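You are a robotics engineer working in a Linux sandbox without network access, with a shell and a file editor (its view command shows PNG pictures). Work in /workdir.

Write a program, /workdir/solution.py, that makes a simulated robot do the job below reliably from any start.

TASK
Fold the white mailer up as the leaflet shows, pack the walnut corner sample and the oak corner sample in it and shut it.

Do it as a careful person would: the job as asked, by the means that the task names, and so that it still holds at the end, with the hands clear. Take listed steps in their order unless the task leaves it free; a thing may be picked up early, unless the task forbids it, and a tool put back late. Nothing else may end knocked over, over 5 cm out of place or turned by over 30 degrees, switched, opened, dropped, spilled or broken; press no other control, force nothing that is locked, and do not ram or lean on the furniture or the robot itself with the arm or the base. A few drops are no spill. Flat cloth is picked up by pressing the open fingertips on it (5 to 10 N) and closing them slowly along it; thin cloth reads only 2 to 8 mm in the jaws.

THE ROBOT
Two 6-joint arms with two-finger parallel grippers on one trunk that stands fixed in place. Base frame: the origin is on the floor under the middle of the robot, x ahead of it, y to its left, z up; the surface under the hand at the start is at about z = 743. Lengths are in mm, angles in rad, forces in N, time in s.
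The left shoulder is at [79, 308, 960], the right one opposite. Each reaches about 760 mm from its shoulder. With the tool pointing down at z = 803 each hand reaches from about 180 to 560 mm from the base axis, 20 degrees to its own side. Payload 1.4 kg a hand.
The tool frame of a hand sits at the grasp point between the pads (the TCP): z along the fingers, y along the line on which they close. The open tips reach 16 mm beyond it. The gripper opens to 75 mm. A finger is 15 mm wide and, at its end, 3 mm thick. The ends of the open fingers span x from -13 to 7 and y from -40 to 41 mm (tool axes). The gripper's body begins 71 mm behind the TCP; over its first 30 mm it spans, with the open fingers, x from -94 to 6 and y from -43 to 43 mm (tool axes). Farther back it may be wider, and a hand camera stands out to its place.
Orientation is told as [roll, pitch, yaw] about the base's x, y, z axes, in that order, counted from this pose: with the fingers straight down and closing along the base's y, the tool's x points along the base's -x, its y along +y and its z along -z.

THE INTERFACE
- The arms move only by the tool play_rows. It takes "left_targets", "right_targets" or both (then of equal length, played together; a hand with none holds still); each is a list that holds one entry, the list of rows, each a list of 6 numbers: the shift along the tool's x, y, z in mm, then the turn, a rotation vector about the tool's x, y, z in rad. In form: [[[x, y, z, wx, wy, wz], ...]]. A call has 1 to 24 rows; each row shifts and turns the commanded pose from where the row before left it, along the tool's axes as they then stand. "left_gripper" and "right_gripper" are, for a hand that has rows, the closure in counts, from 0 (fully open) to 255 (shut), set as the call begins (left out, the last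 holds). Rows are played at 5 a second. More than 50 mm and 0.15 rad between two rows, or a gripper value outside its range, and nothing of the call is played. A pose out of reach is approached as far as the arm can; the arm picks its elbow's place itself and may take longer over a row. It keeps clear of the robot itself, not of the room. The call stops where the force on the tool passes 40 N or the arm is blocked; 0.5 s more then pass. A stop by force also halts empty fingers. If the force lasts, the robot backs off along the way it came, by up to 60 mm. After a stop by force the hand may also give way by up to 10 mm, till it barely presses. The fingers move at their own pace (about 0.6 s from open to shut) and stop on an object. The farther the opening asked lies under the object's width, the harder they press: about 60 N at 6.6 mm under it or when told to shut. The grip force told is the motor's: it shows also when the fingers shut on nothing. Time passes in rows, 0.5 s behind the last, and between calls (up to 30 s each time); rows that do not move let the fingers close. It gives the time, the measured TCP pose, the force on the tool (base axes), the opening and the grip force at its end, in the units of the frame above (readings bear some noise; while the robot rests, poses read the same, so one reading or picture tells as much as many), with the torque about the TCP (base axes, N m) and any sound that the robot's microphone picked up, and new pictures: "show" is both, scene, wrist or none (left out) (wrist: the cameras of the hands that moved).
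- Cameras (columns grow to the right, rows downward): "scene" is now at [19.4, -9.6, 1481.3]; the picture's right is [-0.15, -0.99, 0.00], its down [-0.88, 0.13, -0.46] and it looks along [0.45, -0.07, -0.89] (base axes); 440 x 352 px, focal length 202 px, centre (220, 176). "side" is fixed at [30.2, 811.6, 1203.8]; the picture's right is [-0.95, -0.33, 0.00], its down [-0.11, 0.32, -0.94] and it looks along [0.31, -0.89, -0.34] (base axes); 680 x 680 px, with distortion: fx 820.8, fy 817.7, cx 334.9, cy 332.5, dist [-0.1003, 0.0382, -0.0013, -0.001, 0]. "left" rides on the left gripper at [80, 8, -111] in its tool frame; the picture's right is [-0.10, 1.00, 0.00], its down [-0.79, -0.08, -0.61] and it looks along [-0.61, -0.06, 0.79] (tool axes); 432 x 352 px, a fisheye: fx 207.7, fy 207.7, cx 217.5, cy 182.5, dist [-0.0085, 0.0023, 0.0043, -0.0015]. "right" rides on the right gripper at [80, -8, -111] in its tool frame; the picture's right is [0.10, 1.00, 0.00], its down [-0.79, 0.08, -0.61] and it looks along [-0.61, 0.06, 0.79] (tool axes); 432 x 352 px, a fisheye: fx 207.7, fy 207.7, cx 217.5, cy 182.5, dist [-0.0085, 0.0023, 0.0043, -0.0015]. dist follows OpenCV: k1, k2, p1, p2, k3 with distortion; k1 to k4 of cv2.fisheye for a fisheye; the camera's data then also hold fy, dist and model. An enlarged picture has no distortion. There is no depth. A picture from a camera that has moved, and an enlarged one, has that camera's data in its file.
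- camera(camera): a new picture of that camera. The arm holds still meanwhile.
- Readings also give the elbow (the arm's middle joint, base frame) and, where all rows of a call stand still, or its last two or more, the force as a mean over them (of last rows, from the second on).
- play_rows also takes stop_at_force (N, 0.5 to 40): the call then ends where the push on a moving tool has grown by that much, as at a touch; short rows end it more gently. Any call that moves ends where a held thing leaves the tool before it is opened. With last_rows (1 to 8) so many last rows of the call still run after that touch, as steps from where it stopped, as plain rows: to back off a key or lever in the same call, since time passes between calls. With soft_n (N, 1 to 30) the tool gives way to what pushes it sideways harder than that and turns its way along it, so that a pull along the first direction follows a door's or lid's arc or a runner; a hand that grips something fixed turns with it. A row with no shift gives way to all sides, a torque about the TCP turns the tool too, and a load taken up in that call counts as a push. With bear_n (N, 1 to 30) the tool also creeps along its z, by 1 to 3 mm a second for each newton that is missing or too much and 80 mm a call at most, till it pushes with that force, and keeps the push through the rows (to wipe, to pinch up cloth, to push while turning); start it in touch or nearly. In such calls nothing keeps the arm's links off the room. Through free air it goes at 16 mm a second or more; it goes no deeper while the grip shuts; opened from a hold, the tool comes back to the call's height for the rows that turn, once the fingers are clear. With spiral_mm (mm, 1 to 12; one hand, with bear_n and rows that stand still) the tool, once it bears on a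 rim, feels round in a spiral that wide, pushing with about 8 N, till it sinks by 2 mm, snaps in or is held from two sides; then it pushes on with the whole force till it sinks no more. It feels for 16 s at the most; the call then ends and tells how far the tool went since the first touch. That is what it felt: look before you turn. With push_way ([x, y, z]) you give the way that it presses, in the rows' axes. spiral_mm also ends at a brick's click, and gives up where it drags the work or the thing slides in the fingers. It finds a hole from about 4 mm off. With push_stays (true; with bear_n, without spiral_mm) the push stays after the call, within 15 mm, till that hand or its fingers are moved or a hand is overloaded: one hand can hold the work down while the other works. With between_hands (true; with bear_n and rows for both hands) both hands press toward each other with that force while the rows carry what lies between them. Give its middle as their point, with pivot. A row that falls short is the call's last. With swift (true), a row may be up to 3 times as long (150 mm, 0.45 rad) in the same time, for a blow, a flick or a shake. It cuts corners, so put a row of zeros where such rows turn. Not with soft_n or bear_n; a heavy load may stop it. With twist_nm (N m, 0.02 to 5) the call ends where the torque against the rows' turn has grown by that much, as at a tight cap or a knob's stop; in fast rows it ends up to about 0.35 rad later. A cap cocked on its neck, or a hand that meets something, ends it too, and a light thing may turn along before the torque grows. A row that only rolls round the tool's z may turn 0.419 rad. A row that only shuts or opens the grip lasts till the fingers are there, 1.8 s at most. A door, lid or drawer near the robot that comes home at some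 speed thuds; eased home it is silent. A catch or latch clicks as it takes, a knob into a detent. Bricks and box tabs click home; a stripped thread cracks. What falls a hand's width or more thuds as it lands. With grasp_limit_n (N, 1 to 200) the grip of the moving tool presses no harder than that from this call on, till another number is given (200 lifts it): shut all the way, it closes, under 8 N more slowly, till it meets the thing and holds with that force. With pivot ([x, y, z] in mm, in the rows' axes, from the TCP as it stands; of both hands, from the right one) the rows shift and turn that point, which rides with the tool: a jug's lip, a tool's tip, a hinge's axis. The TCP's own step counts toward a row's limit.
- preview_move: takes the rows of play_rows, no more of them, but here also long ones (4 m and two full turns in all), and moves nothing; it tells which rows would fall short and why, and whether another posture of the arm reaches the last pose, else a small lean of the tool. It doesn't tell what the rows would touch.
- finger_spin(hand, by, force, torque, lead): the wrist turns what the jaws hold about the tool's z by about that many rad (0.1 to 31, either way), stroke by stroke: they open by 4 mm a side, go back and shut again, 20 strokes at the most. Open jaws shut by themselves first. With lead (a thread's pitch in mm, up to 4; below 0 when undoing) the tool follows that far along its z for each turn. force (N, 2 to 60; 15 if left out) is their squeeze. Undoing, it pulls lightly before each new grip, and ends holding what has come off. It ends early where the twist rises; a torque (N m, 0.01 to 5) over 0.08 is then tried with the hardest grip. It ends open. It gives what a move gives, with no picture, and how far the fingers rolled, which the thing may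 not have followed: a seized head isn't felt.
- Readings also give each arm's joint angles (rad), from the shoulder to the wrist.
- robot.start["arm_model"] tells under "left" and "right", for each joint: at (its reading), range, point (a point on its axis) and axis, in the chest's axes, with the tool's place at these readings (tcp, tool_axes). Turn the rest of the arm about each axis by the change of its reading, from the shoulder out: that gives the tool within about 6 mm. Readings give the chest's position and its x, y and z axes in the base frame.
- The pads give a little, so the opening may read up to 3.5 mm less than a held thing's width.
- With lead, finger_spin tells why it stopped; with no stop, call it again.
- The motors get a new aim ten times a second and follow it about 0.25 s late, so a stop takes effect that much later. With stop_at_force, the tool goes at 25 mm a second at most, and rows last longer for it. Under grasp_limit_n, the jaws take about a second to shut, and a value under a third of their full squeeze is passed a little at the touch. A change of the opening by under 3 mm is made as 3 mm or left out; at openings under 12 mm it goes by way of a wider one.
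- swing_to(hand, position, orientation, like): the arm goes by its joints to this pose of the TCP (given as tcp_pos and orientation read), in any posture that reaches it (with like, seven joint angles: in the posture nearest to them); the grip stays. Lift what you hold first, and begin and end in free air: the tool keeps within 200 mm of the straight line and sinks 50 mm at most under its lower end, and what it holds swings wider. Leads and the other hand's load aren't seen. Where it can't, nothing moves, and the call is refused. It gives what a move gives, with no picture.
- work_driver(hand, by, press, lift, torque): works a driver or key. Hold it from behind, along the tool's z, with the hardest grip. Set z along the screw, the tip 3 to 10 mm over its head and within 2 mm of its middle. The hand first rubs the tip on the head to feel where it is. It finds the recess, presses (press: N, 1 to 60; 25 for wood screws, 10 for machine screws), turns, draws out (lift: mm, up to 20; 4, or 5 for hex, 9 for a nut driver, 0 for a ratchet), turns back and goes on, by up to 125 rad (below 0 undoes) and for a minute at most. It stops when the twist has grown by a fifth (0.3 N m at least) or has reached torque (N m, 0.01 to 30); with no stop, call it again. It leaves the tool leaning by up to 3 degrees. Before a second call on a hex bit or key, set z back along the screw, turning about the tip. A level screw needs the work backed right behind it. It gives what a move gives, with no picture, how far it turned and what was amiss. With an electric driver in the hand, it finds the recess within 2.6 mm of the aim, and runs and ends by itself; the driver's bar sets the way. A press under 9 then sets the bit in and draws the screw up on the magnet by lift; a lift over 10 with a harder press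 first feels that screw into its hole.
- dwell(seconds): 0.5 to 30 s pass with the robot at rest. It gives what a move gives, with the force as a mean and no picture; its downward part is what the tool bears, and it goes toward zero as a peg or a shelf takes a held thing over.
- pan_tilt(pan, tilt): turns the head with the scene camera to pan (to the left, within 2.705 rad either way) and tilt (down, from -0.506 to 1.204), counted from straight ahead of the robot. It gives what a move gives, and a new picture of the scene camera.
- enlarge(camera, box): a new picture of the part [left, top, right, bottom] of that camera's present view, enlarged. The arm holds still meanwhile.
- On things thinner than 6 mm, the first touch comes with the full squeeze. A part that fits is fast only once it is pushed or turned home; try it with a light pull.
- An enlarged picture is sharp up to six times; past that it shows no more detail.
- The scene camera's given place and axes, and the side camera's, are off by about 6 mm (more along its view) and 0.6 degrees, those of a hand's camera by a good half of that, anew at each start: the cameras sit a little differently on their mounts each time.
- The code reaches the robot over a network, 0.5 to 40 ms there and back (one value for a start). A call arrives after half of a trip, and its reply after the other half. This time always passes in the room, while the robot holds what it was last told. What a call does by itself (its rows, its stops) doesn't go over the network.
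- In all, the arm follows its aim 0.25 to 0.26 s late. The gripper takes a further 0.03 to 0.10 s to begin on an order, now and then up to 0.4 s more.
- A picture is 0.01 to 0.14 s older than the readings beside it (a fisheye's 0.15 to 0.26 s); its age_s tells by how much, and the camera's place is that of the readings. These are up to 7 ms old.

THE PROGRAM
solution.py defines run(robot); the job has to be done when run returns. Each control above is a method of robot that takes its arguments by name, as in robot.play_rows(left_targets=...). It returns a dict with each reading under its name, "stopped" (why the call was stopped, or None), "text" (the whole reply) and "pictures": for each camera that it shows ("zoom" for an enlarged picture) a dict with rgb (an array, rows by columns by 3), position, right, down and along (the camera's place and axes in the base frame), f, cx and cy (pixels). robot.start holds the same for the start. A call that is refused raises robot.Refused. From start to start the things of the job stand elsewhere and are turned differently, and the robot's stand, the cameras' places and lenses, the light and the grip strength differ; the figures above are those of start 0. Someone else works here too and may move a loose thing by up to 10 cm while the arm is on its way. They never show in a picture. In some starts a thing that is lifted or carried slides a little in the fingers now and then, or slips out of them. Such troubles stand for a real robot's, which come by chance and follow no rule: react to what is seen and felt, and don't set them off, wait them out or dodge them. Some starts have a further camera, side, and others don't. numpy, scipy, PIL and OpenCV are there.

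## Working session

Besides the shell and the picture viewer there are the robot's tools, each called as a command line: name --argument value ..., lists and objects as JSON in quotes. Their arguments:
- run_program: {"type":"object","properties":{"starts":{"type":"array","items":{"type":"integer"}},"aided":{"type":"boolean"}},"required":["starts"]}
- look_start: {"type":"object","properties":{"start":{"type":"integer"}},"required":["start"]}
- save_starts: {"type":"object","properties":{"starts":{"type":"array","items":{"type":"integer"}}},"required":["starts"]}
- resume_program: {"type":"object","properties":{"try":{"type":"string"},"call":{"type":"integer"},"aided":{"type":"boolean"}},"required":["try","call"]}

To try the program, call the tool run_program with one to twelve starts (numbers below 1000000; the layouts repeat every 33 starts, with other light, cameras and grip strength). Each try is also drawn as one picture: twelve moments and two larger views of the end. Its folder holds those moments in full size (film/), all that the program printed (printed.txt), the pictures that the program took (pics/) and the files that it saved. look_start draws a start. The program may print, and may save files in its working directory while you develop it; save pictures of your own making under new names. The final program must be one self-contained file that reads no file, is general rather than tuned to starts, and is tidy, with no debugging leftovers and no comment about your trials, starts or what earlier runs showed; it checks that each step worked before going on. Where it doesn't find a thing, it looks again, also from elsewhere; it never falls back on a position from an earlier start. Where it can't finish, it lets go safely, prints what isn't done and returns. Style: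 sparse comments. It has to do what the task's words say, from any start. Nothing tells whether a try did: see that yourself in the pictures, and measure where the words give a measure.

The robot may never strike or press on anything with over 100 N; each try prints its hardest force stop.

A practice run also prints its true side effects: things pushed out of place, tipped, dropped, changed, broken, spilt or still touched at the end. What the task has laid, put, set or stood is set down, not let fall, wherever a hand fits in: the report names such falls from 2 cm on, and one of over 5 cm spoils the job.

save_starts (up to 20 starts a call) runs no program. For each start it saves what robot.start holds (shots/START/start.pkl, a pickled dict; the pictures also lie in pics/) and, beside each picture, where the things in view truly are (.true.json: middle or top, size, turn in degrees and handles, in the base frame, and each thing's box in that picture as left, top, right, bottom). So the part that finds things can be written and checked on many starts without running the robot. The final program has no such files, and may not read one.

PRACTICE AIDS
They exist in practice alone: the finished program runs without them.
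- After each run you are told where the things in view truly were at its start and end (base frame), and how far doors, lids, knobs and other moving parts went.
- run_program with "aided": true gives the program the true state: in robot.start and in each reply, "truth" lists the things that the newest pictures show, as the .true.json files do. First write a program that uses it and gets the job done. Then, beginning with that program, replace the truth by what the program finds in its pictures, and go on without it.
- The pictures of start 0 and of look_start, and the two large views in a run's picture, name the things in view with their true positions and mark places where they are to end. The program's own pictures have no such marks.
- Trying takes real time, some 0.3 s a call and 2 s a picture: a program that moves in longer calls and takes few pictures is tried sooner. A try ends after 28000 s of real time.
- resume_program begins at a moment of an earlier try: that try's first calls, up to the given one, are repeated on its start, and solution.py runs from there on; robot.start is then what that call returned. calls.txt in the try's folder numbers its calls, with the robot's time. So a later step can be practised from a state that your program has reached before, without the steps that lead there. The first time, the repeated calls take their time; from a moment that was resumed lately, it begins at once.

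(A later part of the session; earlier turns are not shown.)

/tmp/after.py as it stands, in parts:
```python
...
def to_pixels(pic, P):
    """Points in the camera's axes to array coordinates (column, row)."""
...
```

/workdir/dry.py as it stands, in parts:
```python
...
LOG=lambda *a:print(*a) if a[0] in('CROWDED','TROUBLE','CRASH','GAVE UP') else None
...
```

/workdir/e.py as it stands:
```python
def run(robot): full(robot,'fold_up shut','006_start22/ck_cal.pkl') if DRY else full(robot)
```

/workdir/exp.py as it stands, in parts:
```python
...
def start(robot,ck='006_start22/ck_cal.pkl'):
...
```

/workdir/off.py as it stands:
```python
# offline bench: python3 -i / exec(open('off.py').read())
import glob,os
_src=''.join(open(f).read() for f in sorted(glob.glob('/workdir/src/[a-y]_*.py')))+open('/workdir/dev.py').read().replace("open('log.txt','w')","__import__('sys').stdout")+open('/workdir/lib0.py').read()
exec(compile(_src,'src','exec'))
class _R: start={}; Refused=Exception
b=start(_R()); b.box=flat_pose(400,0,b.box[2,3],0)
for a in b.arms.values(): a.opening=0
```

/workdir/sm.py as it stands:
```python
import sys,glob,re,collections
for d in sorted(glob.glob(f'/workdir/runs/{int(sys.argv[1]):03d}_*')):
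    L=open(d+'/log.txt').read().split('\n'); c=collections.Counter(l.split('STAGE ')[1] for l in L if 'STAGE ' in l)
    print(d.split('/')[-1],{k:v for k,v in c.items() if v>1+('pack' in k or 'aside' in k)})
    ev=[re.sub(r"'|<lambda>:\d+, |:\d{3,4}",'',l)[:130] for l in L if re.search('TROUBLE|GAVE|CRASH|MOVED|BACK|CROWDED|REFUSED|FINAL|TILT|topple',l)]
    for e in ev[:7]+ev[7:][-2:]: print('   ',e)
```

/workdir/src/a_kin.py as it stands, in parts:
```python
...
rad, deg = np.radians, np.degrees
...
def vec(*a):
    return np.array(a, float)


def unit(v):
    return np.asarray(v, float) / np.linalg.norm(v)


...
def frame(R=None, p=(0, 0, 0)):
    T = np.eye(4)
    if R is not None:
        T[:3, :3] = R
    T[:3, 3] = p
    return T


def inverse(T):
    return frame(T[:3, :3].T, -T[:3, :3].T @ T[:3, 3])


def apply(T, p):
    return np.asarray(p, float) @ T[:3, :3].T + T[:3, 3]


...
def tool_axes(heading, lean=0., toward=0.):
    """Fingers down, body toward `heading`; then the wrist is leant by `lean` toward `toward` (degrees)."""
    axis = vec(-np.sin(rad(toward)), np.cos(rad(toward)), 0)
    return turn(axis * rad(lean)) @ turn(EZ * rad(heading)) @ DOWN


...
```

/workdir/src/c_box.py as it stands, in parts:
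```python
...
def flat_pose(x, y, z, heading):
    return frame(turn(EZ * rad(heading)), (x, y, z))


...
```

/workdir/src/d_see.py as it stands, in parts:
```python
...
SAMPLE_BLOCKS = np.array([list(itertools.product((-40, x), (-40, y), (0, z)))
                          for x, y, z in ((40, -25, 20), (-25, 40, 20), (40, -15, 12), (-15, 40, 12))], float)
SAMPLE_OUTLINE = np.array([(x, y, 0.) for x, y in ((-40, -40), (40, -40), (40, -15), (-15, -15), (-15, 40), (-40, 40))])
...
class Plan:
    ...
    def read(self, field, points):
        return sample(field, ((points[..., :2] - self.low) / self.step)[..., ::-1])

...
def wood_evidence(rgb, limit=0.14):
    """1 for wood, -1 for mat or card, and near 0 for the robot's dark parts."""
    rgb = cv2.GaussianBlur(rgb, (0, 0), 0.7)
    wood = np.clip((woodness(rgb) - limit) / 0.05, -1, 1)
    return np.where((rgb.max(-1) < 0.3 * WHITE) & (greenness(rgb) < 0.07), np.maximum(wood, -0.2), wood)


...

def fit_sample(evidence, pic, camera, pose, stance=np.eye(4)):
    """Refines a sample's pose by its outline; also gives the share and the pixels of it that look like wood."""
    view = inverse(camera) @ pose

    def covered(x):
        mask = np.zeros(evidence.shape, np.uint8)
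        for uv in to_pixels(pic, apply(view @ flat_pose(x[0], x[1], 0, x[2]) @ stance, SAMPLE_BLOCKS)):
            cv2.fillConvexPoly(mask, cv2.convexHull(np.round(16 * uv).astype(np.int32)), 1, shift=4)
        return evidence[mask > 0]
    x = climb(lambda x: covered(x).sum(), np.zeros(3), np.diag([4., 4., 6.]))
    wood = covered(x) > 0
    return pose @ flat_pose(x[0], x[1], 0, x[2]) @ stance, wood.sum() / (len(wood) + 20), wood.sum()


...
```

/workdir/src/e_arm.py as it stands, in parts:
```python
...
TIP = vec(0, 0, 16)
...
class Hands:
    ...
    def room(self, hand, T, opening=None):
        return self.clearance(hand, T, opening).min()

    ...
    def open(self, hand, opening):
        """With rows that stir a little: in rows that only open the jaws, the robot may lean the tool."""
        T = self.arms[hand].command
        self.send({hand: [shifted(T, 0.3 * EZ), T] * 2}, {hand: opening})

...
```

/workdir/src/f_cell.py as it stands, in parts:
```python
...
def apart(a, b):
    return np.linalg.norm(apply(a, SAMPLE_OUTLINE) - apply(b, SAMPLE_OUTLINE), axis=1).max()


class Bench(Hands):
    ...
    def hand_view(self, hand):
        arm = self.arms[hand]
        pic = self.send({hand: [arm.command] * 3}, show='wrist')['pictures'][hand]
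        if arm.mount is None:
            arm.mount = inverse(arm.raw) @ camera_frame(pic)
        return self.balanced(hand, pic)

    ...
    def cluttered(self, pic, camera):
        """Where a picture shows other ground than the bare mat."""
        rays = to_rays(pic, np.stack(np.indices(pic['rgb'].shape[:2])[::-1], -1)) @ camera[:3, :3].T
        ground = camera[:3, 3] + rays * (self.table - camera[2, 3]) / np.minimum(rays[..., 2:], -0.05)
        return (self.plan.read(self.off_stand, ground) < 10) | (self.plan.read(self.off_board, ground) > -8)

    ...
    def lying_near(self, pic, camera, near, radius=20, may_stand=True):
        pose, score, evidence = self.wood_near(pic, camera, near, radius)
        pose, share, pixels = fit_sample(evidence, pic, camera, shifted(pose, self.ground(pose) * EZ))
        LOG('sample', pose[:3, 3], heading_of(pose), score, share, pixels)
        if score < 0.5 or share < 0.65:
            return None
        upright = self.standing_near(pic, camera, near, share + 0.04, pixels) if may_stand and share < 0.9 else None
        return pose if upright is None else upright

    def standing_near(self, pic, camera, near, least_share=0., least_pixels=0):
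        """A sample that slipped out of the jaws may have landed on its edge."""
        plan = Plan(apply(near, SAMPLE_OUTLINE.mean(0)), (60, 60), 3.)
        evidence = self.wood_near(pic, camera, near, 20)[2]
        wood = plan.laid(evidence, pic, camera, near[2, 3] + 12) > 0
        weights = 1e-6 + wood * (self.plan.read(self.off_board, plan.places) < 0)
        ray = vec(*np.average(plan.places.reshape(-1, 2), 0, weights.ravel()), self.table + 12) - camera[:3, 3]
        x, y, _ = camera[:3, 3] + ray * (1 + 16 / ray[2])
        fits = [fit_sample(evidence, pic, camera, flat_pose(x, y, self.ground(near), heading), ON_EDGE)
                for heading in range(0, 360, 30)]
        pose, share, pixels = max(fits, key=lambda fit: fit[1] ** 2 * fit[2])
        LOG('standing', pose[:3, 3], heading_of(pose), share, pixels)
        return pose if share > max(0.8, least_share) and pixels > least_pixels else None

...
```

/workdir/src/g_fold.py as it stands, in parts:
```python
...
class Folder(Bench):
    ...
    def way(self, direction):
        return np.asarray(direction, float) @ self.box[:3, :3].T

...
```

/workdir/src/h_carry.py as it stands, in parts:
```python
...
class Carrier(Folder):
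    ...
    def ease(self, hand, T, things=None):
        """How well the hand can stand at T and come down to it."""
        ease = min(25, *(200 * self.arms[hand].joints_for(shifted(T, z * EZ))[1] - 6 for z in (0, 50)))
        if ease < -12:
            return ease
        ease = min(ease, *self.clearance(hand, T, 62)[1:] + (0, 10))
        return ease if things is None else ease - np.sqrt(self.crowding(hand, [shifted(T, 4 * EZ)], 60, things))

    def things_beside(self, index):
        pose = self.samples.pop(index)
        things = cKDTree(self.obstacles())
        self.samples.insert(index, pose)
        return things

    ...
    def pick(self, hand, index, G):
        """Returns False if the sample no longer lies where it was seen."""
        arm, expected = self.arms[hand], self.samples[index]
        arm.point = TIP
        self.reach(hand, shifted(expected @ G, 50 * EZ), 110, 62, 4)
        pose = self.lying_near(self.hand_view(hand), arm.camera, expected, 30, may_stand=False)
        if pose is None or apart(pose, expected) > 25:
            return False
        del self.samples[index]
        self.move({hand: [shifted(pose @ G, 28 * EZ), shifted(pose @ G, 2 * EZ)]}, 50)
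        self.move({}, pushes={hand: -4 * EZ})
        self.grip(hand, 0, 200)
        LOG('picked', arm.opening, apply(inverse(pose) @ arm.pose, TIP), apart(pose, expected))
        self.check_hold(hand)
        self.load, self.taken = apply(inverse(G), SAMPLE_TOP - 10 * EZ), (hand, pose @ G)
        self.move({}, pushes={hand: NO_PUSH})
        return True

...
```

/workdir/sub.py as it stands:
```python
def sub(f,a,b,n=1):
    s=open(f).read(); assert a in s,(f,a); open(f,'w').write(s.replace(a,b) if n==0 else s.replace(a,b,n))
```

View /workdir/m.png

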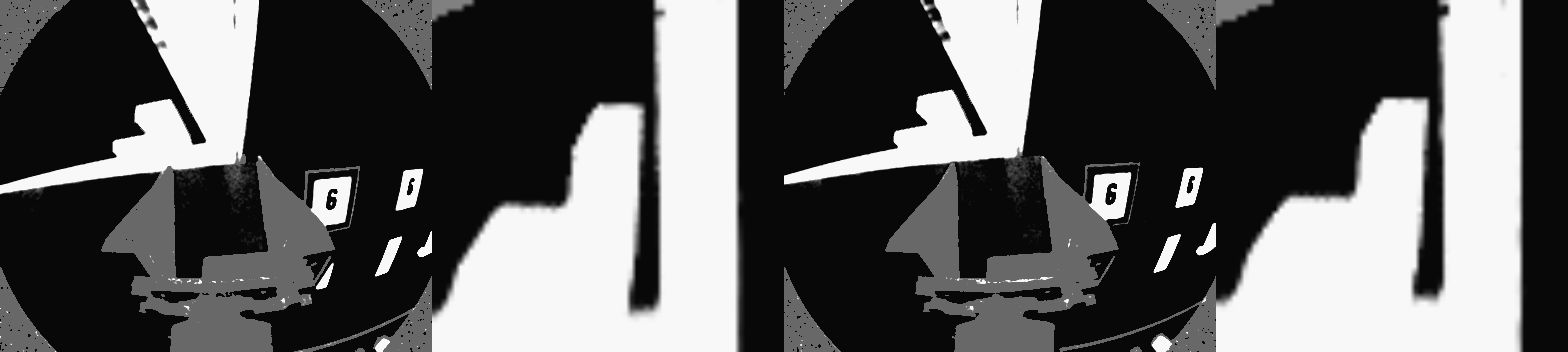

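```bash
cd /workdir && python3 - <<'E'
from sub import sub
sub('src/d_see.py','''def fit_sample(evidence, pic, camera, pose, stance=np.eye(4)):
    """Refines a sample's pose by its outline; also gives the share and the pixels of it that look like wood."""
    view = inverse(camera) @ pose

    def covered(x):
        mask = np.zeros(evidence.shape, np.uint8)
        for uv in to_pixels(pic, apply(view @ flat_pose(x[0], x[1], 0, x[2]) @ stance, SAMPLE_BLOCKS)):
            cv2.fillConvexPoly(mask, cv2.convexHull(np.round(16 * uv).astype(np.int32)), 1, shift=4)
        return evidence[mask > 0]
''','''def sample_mask(pic, view):
    mask = np.zeros(pic['rgb'].shape[:2], np.uint8)
    for uv in to_pixels(pic, apply(view, SAMPLE_BLOCKS)):
        cv2.fillConvexPoly(mask, cv2.convexHull(np.round(16 * uv).astype(np.int32)), 1, shift=4)
    return mask > 0


def fit_sample(evidence, pic, camera, pose, stance=np.eye(4)):
    """Refines a sample's pose by its outline; also gives the share and the pixels of it that look like wood."""
    view = inverse(camera) @ pose

    def covered(x):
        return evidence[sample_mask(pic, view @ flat_pose(x[0], x[1], 0, x[2]) @ stance)]
''')
sub('src/f_cell.py','''        if score < 0.5 or share < 0.65:
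            return None
''','''        by_the_rim = self.plan.read(self.off_board, apply(pose, SAMPLE_OUTLINE)).max() > -35
        if score < (0.4 if by_the_rim else 0.5) or share < 0.65:
            return None
''')
sub('src/f_cell.py','''    def standing_near(self''','''    def seen_again(self, pic, camera, expected):
        """Against the wooden table a sample has no outline, so there the head camera's fit is only checked."""
        pose = self.lying_near(pic, camera, expected, 30, may_stand=False)
        off, mask = np.inf if pose is None else apart(pose, expected), sample_mask(pic, inverse(camera) @ expected)
        LOG('again', off, self.cluttered(pic, camera)[mask].mean(), np.mean(wood_evidence(pic['rgb'])[mask] > 0))
        if off > 10 and self.cluttered(pic, camera)[mask].any():
            return expected if np.mean(wood_evidence(pic['rgb'])[mask] > 0) > 0.65 else None
        return pose if off < 25 else None

    def standing_near(self''')
sub('src/h_carry.py','''        pose = self.lying_near(self.hand_view(hand), arm.camera, expected, 30, may_stand=False)
        if pose is None or apart(pose, expected) > 25:
''','''        pose = self.seen_again(self.hand_view(hand), arm.camera, expected)
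        if pose is None:
''')
E
cp e_full.py e.py && ./go.sh 2>&1 | tail -1; grep -h "STOPPED.*force" runs/1[3-6]*/log.txt -B2 | cut -c1-170 | tail -30
```

```text
dry ok
[405] look (0,-1,0) q95 back=81 Lfe=71 Louter=85 Linner=20 Rfe=89 !Linner=14 !Lfe=90 !Lbe=89 !Rbe=110 !Rfe=108
[407] RELAXED left [-4. -7.  0.] ['lock_left', 'roll_side', 'move', '<genexpr>']
[415] STOPPED stopped in row 4 (left hand): the force on the tool passed its limit a [-2.1, 2.3, 8.4] [-1.4, 0.5, 0.6]
--
[531] look (-0,-0,0) q92 Rfe=86 Rbe=99 !Rbe=90
[540] STOPPED stopped in row 4 (right hand): the held thing left the tool; the comma [-2.7, 0.6, 8.5] [3.3, 2.2, 0.0]
[552] STOPPED stopped in row 3 (right hand): the force on the tool passed its limit  [0.0, -0.7, -0.3] [-2.9, -4.3, 0.4]
--
[677] STOPPED stopped in row 3 (left hand): the held thing left the tool; the comman [-0.2, 0.1, 0.0] [-0.1, -0.3, 4.0]
[677] TEXT the right forearm leant on something, up to 6 N
[679] STOPPED stopped in row 3 (right hand): the force on the tool passed its limit  [0.9, 0.9, 0.0] [0.5, 0.3, 1.0]
--
[219] toe 0.79
[221] pry [-4.3  4.6 -3.1] 64.5 11.7
[222] STOPPED stopped in row 14 (right hand): the force on the tool passed its limit [6.4, -2.1, 0.0] [0.4, -1.7, 3.8]
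--
[590] STAGE fold the right wing
[607] TEXT the left forearm leant on something, up to 8 N
[608] STOPPED stopped in row 2 (left hand): the force on the tool passed its limit a [-0.4, 0.4, 1.2] [0.9, 0.5, 1.3]
--
[630] TEXT the right forearm leant on something, up to 7 N
[631] TEXT the right forearm leant on something, up to 4 N
[632] STOPPED stopped in row 3 (right hand): the force on the tool passed its limit  [3.2, 1.1, 1.9] [1.7, 1.4, 1.2]
```

run_program --starts '[419,396,399,452]' --aided true

```text
start 419: the program ran to its end; ended at 1295 s after 760 calls; force stops 0; side effects: none; picture: runs/162_start419/film.png
truly, at the start (base frame, mm): white mailer middle [437.0, -105.0, 745.0], turned 16.0 degrees; walnut corner sample middle [615.0, 252.0, 754.0], turned -164.0 degrees; white mailer inside top [436.0, -101.0, 747.0], turned 16.0 degrees; oak corner sample middle [455.0, -456.0, 754.0], turned -176.0 degrees; white mailer left wall top middle [268.0, -152.0, 745.0], turned to -0.0 degrees (shut 90.0, open 0.0); white mailer left outer wall middle [302.0, -143.0, 745.0], turned to 0.0 degrees (shut 90.0, open 0.0); white mailer left inner wall middle [235.0, -161.0, 745.0], turned to -0.0 degrees (shut 90.0, open 0.0); white mailer left front ear middle [333.0, -235.0, 745.0], turned to -0.0 degrees (shut 90.0, open 0.0); shirt mount middle [370.0, 592.0, 743.0], turned -91.0 degrees; white mailer left back ear middle [281.0, -48.0, 745.0], turned to 0.0 degrees (shut 90.0, open 0.0); packing work board middle [453.0, -161.0, 739.0], turned -88.0 degrees; white mailer front wall middle [463.0, -199.0, 745.0], turned to 0.0 degrees (shut 90.0, open 0.0); white mailer tuck flap middle [360.0, 172.0, 745.0], turned to -0.0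 degrees (shut 90.0, open 0.0); white mailer back wall middle [410.0, -10.0, 745.0], turned to -0.0 degrees (shut 90.0, open 0.0); white mailer left lid wing middle [268.0, 51.0, 745.0], turned to 0.0 degrees (shut 90.0, open 0.0); white mailer lid middle [385.0, 82.0, 745.0], turned to 0.0 degrees (shut 90.0, open 0.0)
truly, at the end (base frame, mm): white mailer middle [392.0, -10.0, 745.0], turned -95.0 degrees; walnut corner sample middle [387.0, -30.0, 757.0], turned -5.0 degrees; white mailer inside top [396.0, -10.0, 747.0], turned -95.0 degrees; oak corner sample middle [397.0, 11.0, 757.0], turned 175.0 degrees; shirt mount middle [370.0, 592.0, 743.0], turned -91.0 degrees; white mailer left wall top middle [402.0, 95.0, 808.0], turned to 92.5 degrees (shut 90.0, open 0.0); white mailer left front ear middle [365.0, 98.0, 776.0], turned to 89.6 degrees (shut 90.0, open 0.0); white mailer left outer wall middle [402.0, 98.0, 777.0], turned to 89.6 degrees (shut 90.0, open 0.0); white mailer left inner wall middle [401.0, 91.0, 777.0], turned to 86.8 degrees (shut 90.0, open 0.0); white mailer left lid wing middle [401.0, 87.0, 783.0], turned to 89.1 degrees (shut 90.0, open 0.0); white mailer left back ear middle [438.0, 91.0, 775.0], turned to 89.6 degrees (shut 90.0, open 0.0); mailer leaflet middle [632.0, -459.0, 877.0], turned -88.0 degrees
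truly, parts that move: white mailer left wall top turns from 90 (shut) to 0 (open) degrees: -0 at the start, -0.4 to 98.5 on the way, 92.5 at the end; white mailer left outer wall turns from 90 (shut) to 0 (open) degrees: 0 at the start, -0.1 to 90.5 on the way, 89.6 at the end; white mailer left inner wall turns from 90 (shut) to 0 (open) degrees: -0 at the start, -0 to 112.5 on the way, 86.8 at the end; white mailer left front ear turns from 90 (shut) to 0 (open) degrees: -0 at the start, -6.2 to 110.2 on the way, 89.6 at the end; white mailer left back ear turns from 90 (shut) to 0 (open) degrees: 0 at the start, -9 to 130.4 on the way, 89.6 at the end; white mailer front wall turns from 90 (shut) to 0 (open) degrees: 0 at the start, 0 to 137.8 on the way, 89.2 at the end; white mailer tuck flap turns from 90 (shut) to 0 (open) degrees: -0 at the start, -0.2 to 122.5 on the way, 88.1 at the end; white mailer back wall turns from 90 (shut) to 0 (open) degrees: -0 at the start, -0 to 91.2 on the way, 90.6 at the end

start 396: the program ran to its end; ended at 1224 s after 723 calls; force stops 0; side effects: none; picture: runs/162_start396/film.png
truly, at the start (base frame, mm): white mailer middle [316.0, -66.0, 741.0], turned -81.0 degrees; walnut corner sample middle [552.0, 163.0, 749.0], turned -167.0 degrees; white mailer inside top [320.0, -66.0, 742.0], turned -81.0 degrees; oak corner sample middle [503.0, -417.0, 749.0], turned 8.0 degrees; white mailer right wall top middle [343.0, -239.0, 741.0], turned to -0.0 degrees (shut 90.0, open 0.0); white mailer right outer wall middle [338.0, -205.0, 741.0], turned to 0.0 degrees (shut 90.0, open 0.0); white mailer right inner wall middle [348.0, -273.0, 741.0], turned to -0.0 degrees (shut 90.0, open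 0.0); white mailer right back ear middle [433.0, -185.0, 741.0], turned to 0.0 degrees (shut 90.0, open 0.0); packing work board middle [445.0, -148.0, 735.0], turned -81.0 degrees; white mailer right front ear middle [241.0, -214.0, 741.0], turned to -0.0 degrees (shut 90.0, open 0.0); white mailer right lid wing middle [529.0, -156.0, 741.0], turned to 0.0 degrees (shut 90.0, open 0.0); white mailer back wall middle [413.0, -51.0, 741.0], turned to 0.0 degrees (shut 90.0, open 0.0); shirt mount middle [265.0, 592.0, 738.0], turned -84.0 degrees; white mailer front wall middle [220.0, -81.0, 741.0], turned to 0.0 degrees (shut 90.0, open 0.0); white mailer lid middle [509.0, -37.0, 741.0], turned to -0.0 degrees (shut 90.0, open 0.0); white mailer left inner wall middle [285.0, 140.0, 741.0], turned to -0.0 degrees (shut 90.0, open 0.0)
truly, at the end (base frame, mm): white mailer middle [391.0, -3.0, 741.0], turned -90.0 degrees; walnut corner sample middle [405.0, 18.0, 752.0], turned -180.0 degrees; white mailer inside top [395.0, -3.0, 742.0], turned -90.0 degrees; oak corner sample middle [393.0, -24.0, 752.0], turned 0.0 degrees; shirt mount middle [265.0, 592.0, 738.0], turned -84.0 degrees; white mailer left wall top middle [392.0, 102.0, 804.0], turned to 92.7 degrees (shut 90.0, open 0.0); white mailer left front ear middle [355.0, 102.0, 771.0], turned to 89.6 degrees (shut 90.0, open 0.0); white mailer left outer wall middle [392.0, 106.0, 772.0], turned to 89.6 degrees (shut 90.0, open 0.0); white mailer left inner wall middle [392.0, 98.0, 772.0], turned to 86.7 degrees (shut 90.0, open 0.0); white mailer left lid wing middle [392.0, 94.0, 778.0], turned to 90.0 degrees (shut 90.0, open 0.0); white mailer left back ear middle [428.0, 102.0, 771.0], turned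 to 89.6 degrees (shut 90.0, open 0.0)
truly, parts that move: white mailer right wall top turns from 90 (shut) to 0 (open) degrees: -0 at the start, -0 to 99.4 on the way, 92.6 at the end; white mailer right outer wall turns from 90 (shut) to 0 (open) degrees: 0 at the start, -0.1 to 90.4 on the way, 89.6 at the end; white mailer right inner wall turns from 90 (shut) to 0 (open) degrees: -0 at the start, -0.2 to 112 on the way, 86.8 at the end; white mailer right back ear turns from 90 (shut) to 0 (open) degrees: 0 at the start, -7.5 to 160.9 on the way, 89.6 at the end; white mailer right front ear turns from 90 (shut) to 0 (open) degrees: -0 at the start, -6.9 to 163.3 on the way, 89.6 at the end; white mailer right lid wing turns from 90 (shut) to 0 (open) degrees: 0 at the start, 0 to 172 on the way, 91 at the end; white mailer back wall turns from 90 (shut) to 0 (open) degrees: 0 at the start, 0 to 91.2 on the way, 90.6 at the end; white mailer front wall turns from 90 (shut) to 0 (open) degrees: 0 at the start, 0 to 138.2 on the way, 89.2 at the end

start 399: the program ran to its end; ended at 1006 s after 620 calls; force stops 0; side effects: none; picture: runs/162_start399/film.png
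truly, at the start (base frame, mm): white mailer middle [444.0, -123.0, 744.0], turned -95.0 degrees; walnut corner sample middle [709.0, 222.0, 752.0], turned -22.0 degrees; white mailer inside top [448.0, -124.0, 745.0], turned -95.0 degrees; oak corner sample middle [451.0, -505.0, 752.0], turned -139.0 degrees; white mailer right front ear middle [336.0, -249.0, 744.0], turned to -0.0 degrees (shut 90.0, open 0.0); white mailer right outer wall middle [431.0, -263.0, 744.0], turned to 0.0 degrees (shut 90.0, open 0.0); white mailer front wall middle [347.0, -115.0, 744.0], turned to 0.0 degrees (shut 90.0, open 0.0); white mailer right wall top middle [428.0, -298.0, 744.0], turned to -0.0 degrees (shut 90.0, open 0.0); white mailer right inner wall middle [425.0, -332.0, 744.0], turned to -0.0 degrees (shut 90.0, open 0.0); shirt mount middle [562.0, 532.0, 741.0], turned -101.0 degrees; white mailer right back ear middle [528.0, -266.0, 744.0], turned to 0.0 degrees (shut 90.0, open 0.0); packing work board middle [550.0, -233.0, 738.0], turned -95.0 degrees; white mailer back wall middle [542.0, -132.0, 744.0], turned to 0.0 degrees (shut 90.0, open 0.0); white mailer left front ear middle [360.0, 20.0, 744.0], turned to -0.0 degrees (shut 90.0, open 0.0); white mailer left outer wall middle [457.0, 16.0, 744.0], turned to 0.0 degrees (shut 90.0, open 0.0); white mailer right lid wing middle [628.0, -261.0, 744.0], turned to 0.0 degrees (shut 90.0, open 0.0)
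truly, at the end (base frame, mm): white mailer middle [431.0, -16.0, 744.0], turned -88.0 degrees; walnut corner sample middle [773.0, 153.0, 752.0], turned -23.0 degrees; white mailer inside top [435.0, -15.0, 745.0], turned -88.0 degrees; oak corner sample middle [439.0, 3.0, 755.0], turned -179.0 degrees; white mailer left wall top middle [427.0, 90.0, 806.0], turned to 92.4 degrees (shut 90.0, open 0.0); white mailer left lid wing middle [474.0, 83.0, 874.0], turned to 90.7 degrees (shut 90.0, open 0.0); white mailer left front ear middle [390.0, 88.0, 774.0], turned to 89.6 degrees (shut 90.0, open 0.0); white mailer left outer wall middle [427.0, 93.0, 775.0], turned to 89.6 degrees (shut 90.0, open 0.0); white mailer left inner wall middle [427.0, 86.0, 775.0], turned to 87.0 degrees (shut 90.0, open 0.0); white mailer left back ear middle [464.0, 91.0, 774.0], turned to 89.6 degrees (shut 90.0, open 0.0); shirt mount middle [562.0, 532.0, 741.0], turned -101.0 degrees
truly, parts that move: white mailer right front ear turns from 90 (shut) to 0 (open) degrees: -0 at the start, -4.7 to 157.7 on the way, 89.6 at the end; white mailer right outer wall turns from 90 (shut) to 0 (open) degrees: 0 at the start, -0.1 to 90.5 on the way, 89.6 at the end; white mailer front wall turns from 90 (shut) to 0 (open) degrees: 0 at the start, 0 to 137.1 on the way, 89.5 at the end; white mailer right wall top turns from 90 (shut) to 0 (open) degrees: -0 at the start, -0 to 99.5 on the way, 90.8 at the end; white mailer right inner wall turns from 90 (shut) to 0 (open) degrees: -0 at the start, -0 to 112.8 on the way, 88.5 at the end; white mailer right back ear turns from 90 (shut) to 0 (open) degrees: 0 at the start, -8.6 to 164 on the way, 89.6 at the end; white mailer back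 wall turns from 90 (shut) to 0 (open) degrees: 0 at the start, 0 to 91.2 on the way, 89.1 at the end; white mailer left front ear turns from 90 (shut) to 0 (open) degrees: -0 at the start, -4.7 to 113.6 on the way, 89.6 at the end

start 452: the program ran to its end; ended at 1427 s after 857 calls; force stops 0; side effects: none; picture: runs/162_start452/film.png
truly, at the start (base frame, mm): white mailer middle [437.0, -105.0, 755.0], turned 16.0 degrees; walnut corner sample middle [615.0, 252.0, 763.0], turned -164.0 degrees; white mailer inside top [436.0, -101.0, 756.0], turned 16.0 degrees; oak corner sample middle [455.0, -456.0, 763.0], turned -176.0 degrees; white mailer left outer wall middle [302.0, -143.0, 755.0], turned to 0.0 degrees (shut 90.0, open 0.0); white mailer left wall top middle [268.0, -152.0, 755.0], turned to -0.0 degrees (shut 90.0, open 0.0); white mailer left inner wall middle [235.0, -161.0, 755.0], turned to -0.0 degrees (shut 90.0, open 0.0); white mailer left front ear middle [333.0, -235.0, 755.0], turned to -0.0 degrees (shut 90.0, open 0.0); white mailer left back ear middle [281.0, -48.0, 755.0], turned to 0.0 degrees (shut 90.0, open 0.0); shirt mount middle [370.0, 592.0, 752.0], turned -91.0 degrees; packing work board middle [453.0, -161.0, 749.0], turned -88.0 degrees; white mailer front wall middle [463.0, -199.0, 755.0], turned to 0.0 degrees (shut 90.0, open 0.0); white mailer back wall middle [410.0, -10.0, 755.0], turned to -0.0 degrees (shut 90.0, open 0.0); white mailer left lid wing middle [268.0, 51.0, 755.0], turned to 0.0 degrees (shut 90.0, open 0.0); white mailer tuck flap middle [360.0, 172.0, 755.0], turned to -0.0 degrees (shut 90.0, open 0.0); white mailer lid middle [385.0, 82.0, 755.0], turned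 to 0.0 degrees (shut 90.0, open 0.0)
truly, at the end (base frame, mm): white mailer middle [371.0, 0.0, 755.0], turned -93.0 degrees; walnut corner sample middle [367.0, -19.0, 766.0], turned -4.0 degrees; white mailer inside top [375.0, 0.0, 756.0], turned -93.0 degrees; oak corner sample middle [374.0, 19.0, 766.0], turned 176.0 degrees; shirt mount middle [370.0, 592.0, 752.0], turned -91.0 degrees; white mailer left wall top middle [377.0, 105.0, 817.0], turned to 92.4 degrees (shut 90.0, open 0.0); white mailer left front ear middle [340.0, 107.0, 785.0], turned to 89.6 degrees (shut 90.0, open 0.0); white mailer left outer wall middle [377.0, 108.0, 786.0], turned to 89.6 degrees (shut 90.0, open 0.0); white mailer left lid wing middle [376.0, 97.0, 793.0], turned to 89.0 degrees (shut 90.0, open 0.0); white mailer left inner wall middle [377.0, 101.0, 786.0], turned to 86.9 degrees (shut 90.0, open 0.0); white mailer left back ear middle [413.0, 103.0, 785.0], turned to 89.6 degrees (shut 90.0, open 0.0); mailer leaflet middle [632.0, -459.0, 886.0], turned -88.0 degrees; white mailer tuck flap middle [308.0, 3.0, 788.0], turned to 89.4 degrees (shut 90.0, open 0.0); white mailer front wall middle [304.0, 3.0, 786.0], turned to 89.0 degrees (shut 90.0, open 0.0); white mailer lid middle [372.0, 0.0, 817.0], turned to 90.1 degrees (shut 90.0, open 0.0)
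truly, parts that move: white mailer left outer wall turns from 90 (shut) to 0 (open) degrees: 0 at the start, -0.1 to 90.5 on the way, 89.6 at the end; white mailer left wall top turns from 90 (shut) to 0 (open) degrees: -0 at the start, -0 to 99.4 on the way, 92.4 at the end; white mailer left inner wall turns from 90 (shut) to 0 (open) degrees: -0 at the start, -0 to 108.6 on the way, 86.9 at the end; white mailer left front ear turns from 90 (shut) to 0 (open) degrees: -0 at the start, -6.5 to 111.7 on the way, 89.6 at the end; white mailer left back ear turns from 90 (shut) to 0 (open) degrees: 0 at the start, -9.3 to 130.5 on the way, 89.6 at the end; white mailer front wall turns from 90 (shut) to 0 (open) degrees: 0 at the start, 0 to 138 on the way, 89 at the end; white mailer back wall turns from 90 (shut) to 0 (open) degrees: -0 at the start, -0 to 91.2 on the way, 90.5 at the end; white mailer left lid wing turns from 90 (shut) to 0 (open) degrees: 0 at the start, -11.7 to 172 on the way, 89 at the end
```

```bash
cd /workdir && python3 sm.py 162; grep -h "again" runs/162*/log.txt | tr '\n' ';'; echo; sed -n '/STAGE pack/,$p' runs/162_start399/log.txt | head -40 | cut -c1-160; tail -16 runs/162_start452/log.txt; cat src/a_kin.py | sed -n '60,121p'; grep -n "def joints_for" -A14 src/e_arm.py; grep -n "def clearance" -A16 src/e_arm.py; grep -n "def crowding" -A12 src/e_arm.py
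```

```text
162_start396 {'put the samples aside': 3}
    [723] FINAL right lid wing=91.0@37 back wall=90.6@31 lid=91.5@60 left lid wing=90.0@37 tuck flap=88.1@30 wal@11 oak@11
162_start399 {'pack the samples': 9}
    [588] TROUBLE a sample is out of reach [pack]
    [592] TROUBLE a sample is out of reach [pack]
    [596] TROUBLE a sample is out of reach [pack]
    [600] TROUBLE a sample is out of reach [pack]
    [604] TROUBLE a sample is out of reach [pack]
    [608] TROUBLE a sample is out of reach [pack]
    [612] TROUBLE a sample is out of reach [pack]
    [620] GAVE UP could not pack the samples
    [620] FINAL back wall=89.1@31 right lid wing=90.3@130 left lid wing=90.7@130 lid=-1.3@128 tuck flap=0.1@220 wal@8 oak@11
162_start419 {'slide the mailer within reach': 3, 'pack the samples': 3}
    [760] FINAL tuck flap=88.1@31 back wall=90.6@32 left lid wing=89.1@38 lid=91.5@61 right lid wing=90.5@38 wal@12 oak@12
162_start452 {'slide the mailer within reach': 3, 'pack the samples': 3, 'shut the lid': 3}
    [654] CROWDED left 412.93 [shift_sample, pick, reach]
    [857] FINAL back wall=90.5@31 left lid wing=89.0@38 tuck flap=89.4@33 lid=90.1@62 right lid wing=90.4@38 wal@11 oak@11
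[61] again inf 0.0 0.0;[72] again 5.54 0.18 0.92;[99] again 2.45 0.0 0.86;[619] again 4.88 0.0 0.91;[647] again 1.98 0.07 0.96;[61] again inf 0.02 0.06;[561] again 1.97 0.0 0.9;[61] again 2.61 0.01 0.9;[627] again 1.03 0.28 0.96;[657] again 7.46 0.21 0.87;[685] again 4.06 0.0 0.92;[62] again 1.6 0.01 0.91;[625] again 2.3 0.26 0.93;[661] again 30.73 0.72 0.86;[692] again 3.76 0.05 0.93;
[554] STAGE pack the samples
[554] pack 1 180 right 25
[561] sample [ 445.3 -504.4  743.6] -138.5 0.67 0.91 3943
[561] again 1.97 0.0 0.9
[564] picked 27.1 [ 12.  -29.7   1.9] 1.97
[585] look (0,0,-0) q81
[587] sample [770.2 158.2 743.6] -23.0 0.7 0.93 3488
[588] sample [436.    7.  746.6] -178.5 0.64 0.99 5434
[588] STAGE pack the samples
[588] pack 0 0 left -202.61
[588] TROUBLE a sample is out of reach ['pack:1992']
[589] look (0,-0,0) q82
[591] sample [769.7 157.4 743.6] -23.0 0.67 0.95 3538
[592] sample [436.    7.  746.6] -178.5 0.64 0.99 5430
[592] STAGE pack the samples
[592] pack 0 0 left -202.07
[592] TROUBLE a sample is out of reach ['pack:1992']
[593] look (-0,0,-0) q81
[595] sample [770.2 158.2 743.6] -23.0 0.7 0.93 3493
[596] sample [436.    7.  746.6] -178.5 0.64 0.99 5433
[596] STAGE pack the samples
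[596] pack 0 0 left -202.61
[596] TROUBLE a sample is out of reach ['pack:1992']
[597] look (0,-0,0) q82
[599] sample [769.7 157.4 743.6] -23.0 0.67 0.95 3538
[600] sample [436.    7.  746.6] -178.5 0.64 0.99 5431
[600] STAGE pack the samples
[600] pack 0 0 left -202.07
[600] TROUBLE a sample is out of reach ['pack:1992']
[601] look (-0,0,-0) q81
[603] sample [770.2 157.2 743.6] -21.5 0.67 0.95 3543
[604] sample [435.    7.  746.6] 180.0 0.64 0.99 5427
[604] STAGE pack the samples
[604] pack 0 0 left -203.77
[604] TROUBLE a sample is out of reach ['pack:1992']
[605] look (0,0,-0) q81
[607] sample [769.7 157.4 743.6] -23.75 0.67 0.94 3540
[608] sample [436.    7.  746.6] -178.5 0.64 0.99 5430
[608] STAGE pack the samples
[608] pack 0 0 left -201.72
[794] STAGE shut the lid
[804] look (0,-0,0) q89
[818] look (4,1,2) q85
[832] lid 9.42 -9.86 1.7 depth 36.09 0
[833] look (1,-5,-2) q81 !tuck=130
[834] lid 22.06 -7.56 2.3 depth 37.66 0.0
[835] lid 34.71 -6.47 4.0 depth 36.97 0.0
[836] lid 47.35 -3.74 3.4 depth 34.94 0.0
[837] lid 60.0 -7.29 3.9 depth 34.31 0.0
[838] lid 70 -8.12 3.8 depth 32.85 0.0
[851] look (-26,7,3) q83 Lwing=67 !Lwing=89
[852] look (0,0,0) q91 Lwing=67 !Lwing=89
[853] look (-0,-0,-0) q82 lid=87 Lwing=68 !Lwing=89
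[856] look (-2,1,-0) q94 tuck=80 !Lwing=89 !tuck=89
[857] DONE
[857] FINAL back wall=90.5@31 left lid wing=89.0@38 tuck flap=89.4@33 lid=90.1@62 right lid wing=90.4@38 wal@11 oak@11
    return frame(R, point - R @ point)


def shifted(T, d):
    return frame(T[:3, :3], T[:3, 3] + d)


# Joints: azimuth, shoulder, elbow, wrist pitch, wrist yaw, roll.
LINKS = (264.0, 252.24, 74.0)
WRIST = vec(-44, 0, -166.3)
LOW = vec(-2.58, -1.535, 0.42, -1.535, -1.535, -2.059)
HIGH = vec(2.58, 2.059, 3.054, 1.535, 1.535, 2.059)


def chain(hand, j):
    """Tool frame, a point on each joint's axis, and the axes."""
    out = vec(np.cos(j[0]), np.sin(j[0]), 0)
    across = vec(-out[1], out[0], 0)
    points = [vec(60, 300 * SIDE[hand], 960)]
    points.append(points[0] + 20 * out)
    pitch = j[1] + j[2] + j[3]
    for length, a in zip(LINKS, (j[1], j[1] + j[2] - 0.2401, pitch)):
        points.append(points[-1] + length * (np.sin(a) * out + np.cos(a) * EZ))
    points.append(points[-1])
    R5 = turn(j[0] * EZ) @ turn(pitch * EY)
    R = R5 @ turn(-j[4] * EX) @ turn(j[5] * EZ)
    axes = np.array([EZ, across, across, across, -R5[:, 0], R[:, 2]])
    return frame(R, points[-1] - R @ WRIST), np.array(points), axes


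def forward(hand, j):
    return chain(hand, j)[0]


def solve_joints(hand, T):
    """Joints for a tool frame and their margin (rad) to the limits; below 0 it is out of reach."""
    w = apply(T, WRIST) - vec(60, 300 * SIDE[hand], 960)
    azimuth = np.arctan2(w[1], w[0])
    R = turn(-azimuth * EZ) @ T[:3, :3]
    yaw = np.arcsin(np.clip(R[1, 2], -1, 1))
    pitch = np.arctan2(R[0, 2], R[2, 2]) % (2 * np.pi)
    roll = np.arctan2(R[1, 0], R[1, 1])
    r = np.hypot(w[0], w[1]) - 20 - LINKS[2] * np.sin(pitch)
    z = w[2] - LINKS[2] * np.cos(pitch)
    c = (r * r + z * z - LINKS[0] ** 2 - LINKS[1] ** 2) / (2 * LINKS[0] * LINKS[1])
    bend = np.arccos(np.clip(c, -1, 1))
    shoulder = np.arctan2(r, z) - np.arctan2(LINKS[1] * np.sin(bend), LINKS[0] + LINKS[1] * np.cos(bend))
    j = vec(azimuth, shoulder, bend + 0.2401, pitch - shoulder - bend - 0.2401, yaw, roll)
    return j, min((j - LOW).min(), (HIGH - j).min()) - max(0, c - 1)


def tool_axes(heading, lean=0., toward=0.):
    """Fingers down, body toward `heading`; then the wrist is leant by `lean` toward `toward` (degrees)."""
    axis = vec(-np.sin(rad(toward)), np.cos(rad(toward)), 0)
    return turn(axis * rad(lean)) @ turn(EZ * rad(heading)) @ DOWN


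def blend(A, B, t, point):
    R = A[:3, :3] @ turn(t * turn_vector(A[:3, :3].T @ B[:3, :3]))
    return frame(R, (1 - t) * apply(A, point) + t * apply(B, point) - R @ point)


102:    def joints_for(self, T):
103-        true, margin = solve_joints(self.hand, inverse(self.base(self.errors)) @ T)
104-        j = true
105-        for _ in range(8):
106-            j, last = true - self.joint_errors(np.maximum(j, LOW), self.errors), j
107-            if np.abs(j - last).max() < 0.002:
108-                break
109-        return j, min((j - LOW).min(), (HIGH - j).min(), margin + 0.12)
110-
111-    @property
112-    def pose(self):
113-        return self.pose_at(self.links)
114-
115-    @property
116-    def goal(self):
216:    def clearance(self, hand, T, opening=None):
217-        """How far (about mm) a pose is from the joints' limits, the robot's body and the board."""
218-        arm = self.arms[hand]
219-        (j, margin), balls = arm.joints_for(T), arm.balls(T, opening)
220-        lowest = min(*balls[:, 2] - balls[:, 3], balls[WRIST_MOTOR, 2] - 64)
221-        return vec(200 * margin - 6, arm.body_gap(j, opening), lowest - self.table)
222-
223-    def room(self, hand, T, opening=None):
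224-        return self.clearance(hand, T, opening).min()
225-
226-    def reachable(self, hand, T, any_posture=True):
227-        """The pose itself, or the nearest one that the arm can take with its working point in the same place."""
228-        arm = self.arms[hand]
229-        if self.room(hand, T) > 2:
230-            return T
231-
232-        def misses(j):
348:    def crowding(self, hand, poses, opening, things):
349-        """How much a path comes too near to the things, the other arm and the arm's own limits."""
350-        arm, other = self.arms[hand], self.arms[OTHER[hand]]
351-        skin, beside, total = np.r_[hand_skin(opening), self.load], other.balls(other.goal), 0.
352-        for T in poses:
353-            balls = arm.balls(T, opening)
354-            body = np.r_[np.c_[apply(T, skin), np.zeros(len(skin))], balls[9:]]
355-            free = (things.query(body[:, :3], distance_upper_bound=60)[0] - body[:, 3]).min()
356-            room = self.room(hand, T, opening)
357-            total += max(0, 14 - free) ** 2 + max(0, 32 - gap(balls, beside)) ** 2 + 4 * max(0, 4 - room) ** 2
358-        return total
359-
360-    def travel(self, hand, B, over=0., opening=None, speed=200., check=None):
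```

```bash
cd /workdir && sed -n '/STAGE shut/,$p' runs/162_start452/log.txt | head -32 | cut -c1-170; sed -n '360,398p' src/e_arm.py; grep -n "def press" -A14 src/g_fold.py; grep -n "def lift_off" -A8 src/*.py; grep -n "^SAMPLE_\|^ON_EDGE" src/*.py; cat > t23.py <<'E'
exec(open('off.py').read())
b=start(_R(),'162_start399/ck_588.pkl')
P=b.samples[0]; print(P[:3,3],b.table)
things=b.things_beside(0)
hand='left'; way=unit((P[:3,3]-(60,300,0))*(1,1,0)); heading=deg(np.arctan2(way[1],way[0]))
for roll in (0,60,90,-60,-90,110,-110):
    for lean in (35,45,55,62,70):
        o=[]
        for d in (580,640,670,700,720,740,760):
            R=tool_axes(heading+roll,lean,heading+180); T=frame(R,vec(60,300,b.table+14)+d*way-R@TIP)
            o.append('%4.0f/%4.0f'%(b.room(hand,T,0),b.ease(hand,T,things)))
        print(roll,lean,*o)
E
python3 t23.py
```

```text
[719] STAGE shut the lid
[727] look (0,1,-0) q85
[741] look (4,-0,-2) q85
[752] lid 9.4 -6.42 0.7 depth 29.56 0
[753] lid 22.05 -3.24 3.1 depth 28.73 0.0
[754] lid 34.7 0.54 4.1 depth 25.95 0.0
[755] lid 47.35 2.14 0.4 depth 27.07 0.0
[756] lid 25 -2.96 2.0 depth 31.03 0.0
[762] look (-1,-3,-1) q83 lid=21 tuck=27 Lwing=87 !tuck=73
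[765] look (-3,0,0) q94 tuck=72
[765] STAGE shut the lid
[774] look (0,-0,0) q86
[791] look (-3,-2,-1) q86 lid=-3 tuck=58
[794] look (-2,-0,0) q92
[794] STAGE shut the lid
[804] look (0,-0,0) q89
[818] look (4,1,2) q85
[832] lid 9.42 -9.86 1.7 depth 36.09 0
[833] look (1,-5,-2) q81 !tuck=130
[834] lid 22.06 -7.56 2.3 depth 37.66 0.0
[835] lid 34.71 -6.47 4.0 depth 36.97 0.0
[836] lid 47.35 -3.74 3.4 depth 34.94 0.0
[837] lid 60.0 -7.29 3.9 depth 34.31 0.0
[838] lid 70 -8.12 3.8 depth 32.85 0.0
[851] look (-26,7,3) q83 Lwing=67 !Lwing=89
[852] look (0,0,0) q91 Lwing=67 !Lwing=89
[853] look (-0,-0,-0) q82 lid=87 Lwing=68 !Lwing=89
[856] look (-2,1,-0) q94 tuck=80 !Lwing=89 !tuck=89
[857] DONE
[857] FINAL back wall=90.5@31 left lid wing=89.0@38 tuck flap=89.4@33 lid=90.1@62 right lid wing=90.4@38 wal@11 oak@11
    def travel(self, hand, B, over=0., opening=None, speed=200., check=None):
        """Through free air: up to the height `over`, across by the clearest of several detours, and down."""
        arm, things = self.arms[hand], cKDTree(self.obstacles())
        A, opening = arm.goal, arm.opening if opening is None else opening
        B = self.reachable(hand, B)
        if arm.push.any():
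            self.move({}, pushes={hand: NO_PUSH})
        A1, B1 = (self.reachable(hand, shifted(T, EZ * max(0., over - apply(T, TIP)[2]))) for T in (A, B))
        detours = itertools.product((0, -30, -70, 40), SIDE[hand] * vec(0, 60, 140), (0, 40, 100))
        options = []
        for detour in sorted(detours, key=np.linalg.norm):
            A2, B2 = shifted(A1, detour), shifted(B1, detour)
            ja, jb = arm.joints_for(A2)[0], arm.joints_for(B2)[0]
            across = []
            for t in np.linspace(0, 1, 7):
                T = arm.pose_at(ja + t * (jb - ja))
                straight = frame(T[:3, :3], (1 - t) * A2[:3, 3] + t * B2[:3, 3])
                across.append(straight if arm.joints_for(straight)[1] > 0 else T)
            for path in ([A1, *across[1:-1], B1], [A1, *across, B1]):
                cost = self.crowding(hand, divided(path, 18), min(opening, arm.opening), things)
                options.append((cost + 0.3 * np.linalg.norm(detour), path))
            if min(cost for cost, _ in options) < 0.3 * np.linalg.norm(detour) + 10:
                break
        cost, path = min(options, key=lambda o: o[0])
        if cost > 150: LOG('CROWDED', hand, cost, [f.name for f in traceback.extract_stack()[-4:-1]])
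        if span(A, A1) > 1:
            self.move({hand: A1}, speed / 2)
        narrower = {hand: opening} if opening < arm.opening - 3 else None
        self.move({hand: path[1:]}, speed, openings=narrower, grasp_limit_n=200)
        if hand in self.astray:
            self.renew_command(hand)
        if opening > arm.opening + 3:
            self.open(hand, opening)
        if check:
            check()
        if span(B1, B) > 1:
            self.move({hand: B}, speed / 2)


54:    def press(self, hand, place, R, over, force=20.):
55-        self.arms[hand].point = TIP
56-        T = self.at((*place, 0)[:3], R)
57-        if not self.arms[hand].push.any() or span(T, self.arms[hand].goal) > 10:
58-            self.reach(hand, shifted(T, 14 * EZ), over, 0, 2)
59-            self.move({hand: shifted(T, EZ)}, 20)
60-        self.move({}, pushes={hand: -force * EZ})
61-
62-    def hold_base(self, hand, force=20.):
63-        s = SIDE[hand]
64-        self.press(hand, (-8, 52 * s), tool_axes(-90 * s, 24, 112 * s), 120, force)
65-
66-    def hold_wall(self, hand, x, lean, force):
67-        s = SIDE[hand]
68-        self.press(hand, (x, 101 * s, 65), tool_axes(90 * s, lean, 90 * s), 80, force)
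src/g_fold.py:72:    def lift_off(self, hand, by=(0, 0, 60)):
src/g_fold.py-73-        self.move({}, pushes={hand: NO_PUSH})
src/g_fold.py-74-        self.move({hand: shifted(self.arms[hand].goal, self.way(by))}, 100)
src/g_fold.py-75-
src/g_fold.py-76-    def stand_by(self, hand):
src/g_fold.py-77-        s = SIDE[hand]
src/g_fold.py-78-        self.travel(hand, self.at((-30, 230 * s, 130), tool_axes(-90 * s, 22, 90 * s)), self.table + 95)
src/g_fold.py-79-
src/g_fold.py-80-    def pry(self, hand, panel, edge, flip, side, angle, inward=3.):
src/d_see.py:2:SAMPLE_BLOCKS = np.array([list(itertools.product((-40, x), (-40, y), (0, z)))
src/d_see.py:4:SAMPLE_OUTLINE = np.array([(x, y, 0.) for x, y in ((-40, -40), (40, -40), (40, -15), (-15, -15), (-15, 40), (-40, 40))])
src/d_see.py:5:ON_EDGE = frame(turn(EX * np.pi / 2), (11, 9, 40))
src/f_cell.py:2:SAMPLE_TOP = np.array([(x, y, 20.) for x in range(-40, 41, 8) for y in range(-40, 41, 8) if min(x, y) < -15])
[770.2 158.2 743.6] 743.6178782536359
0 35   51/  25   35/   4  -55/ -63 -104/-113 -139/-148 -175/-184 -212/-221
0 45   25/  25   25/  25   25/  25  -38/ -44  -71/ -76 -104/-110 -139/-145
0 55   -2/   4   -2/   4   -2/   4   -2/   4   -2/  -3  -47/ -48  -80/ -81
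0 62  -21/ -54  -21/ -54  -21/ -54  -21/ -54  -21/ -54  -21/ -54  -48/ -48
0 70  -43/-119  -43/-119  -43/-119  -43/-119  -43/-119  -43/-119  -43/ -23
60 35   63/  25   63/  25  -26/ -33  -74/ -81 -108/-115 -142/-149 -178/-186
60 45   49/  25   49/  25   49/  25    9/ -13  -46/ -49  -79/ -82 -112/-116
60 55   34/  25   34/  25   34/  25   34/  25   34/  25  -29/ -29  -61/ -61
60 62   17/  25   17/  25   17/  25   17/  25   17/  25   17/  25  -35/ -35
60 70   -2/   4   -2/   4   -2/   4   -2/   4   -2/   4   -2/   4   -2/  -2
90 35   58/  25   58/  25   55/  25  -45/ -50  -77/ -82 -111/-116 -146/-151
90 45   44/  25   44/  25   44/  25   44/  25  -23/ -23  -54/ -55  -87/ -88
90 55   28/  25   28/  25   28/  25   28/  25   28/  25   15/  15  -44/ -44
90 62   16/  12   16/  17   16/  17   16/  17   16/  17   16/  17  -27/ -27
90 70    2/ -12    2/  -9    2/  -9    2/  -9    2/  -9    2/  -9    2/  -9
-60 35   63/  25   63/  25  -28/ -35  -76/ -83 -110/-117 -145/-152 -181/-188
-60 45   49/  25   49/  25   49/  25    0/ -21  -48/ -51  -81/ -84 -115/-118
-60 55   34/  25   34/  25   34/  25   34/  25   34/  25  -32/ -32  -63/ -63
-60 62   17/  25   17/  25   17/  25   17/  25   17/  25   17/  25  -37/ -37
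-60 70   -2/   4   -2/   4   -2/   4   -2/   4   -2/   4   -2/   4   -9/ -15
-90 35   58/  25   58/  25   52/  25  -47/ -52  -80/ -85 -114/-119 -148/-154
-90 45   44/  25   44/  25   44/  25   44/  25  -25/ -26  -57/ -58  -90/ -91
-90 55   28/  25   28/  25   28/  25   28/  25   28/  25    8/   8  -46/ -46
-90 62   16/  17   16/  17   16/  17   16/  17   16/  17   16/  17  -26/ -26
-90 70    2/  -9    2/  -9    2/  -9    2/  -9    2/  -9    2/  -9    2/  -9
110 35   28/  25   27/  25   26/  25  -25/ -29  -57/ -60  -90/ -93 -124/-128
110 45   25/  25   25/  25   25/  25   25/  25   24/  24  -38/ -38  -70/ -70
110 55    6/   8    6/   8    6/   8    6/   8    6/   8    6/   8  -32/ -32
110 62   -7/ -34   -7/ -34   -7/ -34   -7/ -34   -7/ -34   -7/ -34   -7/ -34
110 70  -22/ -81  -22/ -81  -22/ -81  -22/ -81  -22/ -81  -22/ -81  -22/ -81
-110 35   43/  25   43/  25   42/  25  -27/ -31  -59/ -63  -92/ -96 -126/-130
-110 45   25/  25   25/  25   25/  25   25/  25   25/  25  -40/ -40  -72/ -72
-110 55    6/   8    6/   8    6/   8    6/   8    6/   8    6/   8  -35/ -35
-110 62   -7/ -34   -7/ -34   -7/ -34   -7/ -34   -7/ -34   -7/ -34  -21/ -21
-110 70  -22/ -81  -22/ -81  -22/ -81  -22/ -81  -22/ -81  -22/ -81  -22/ -81
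```

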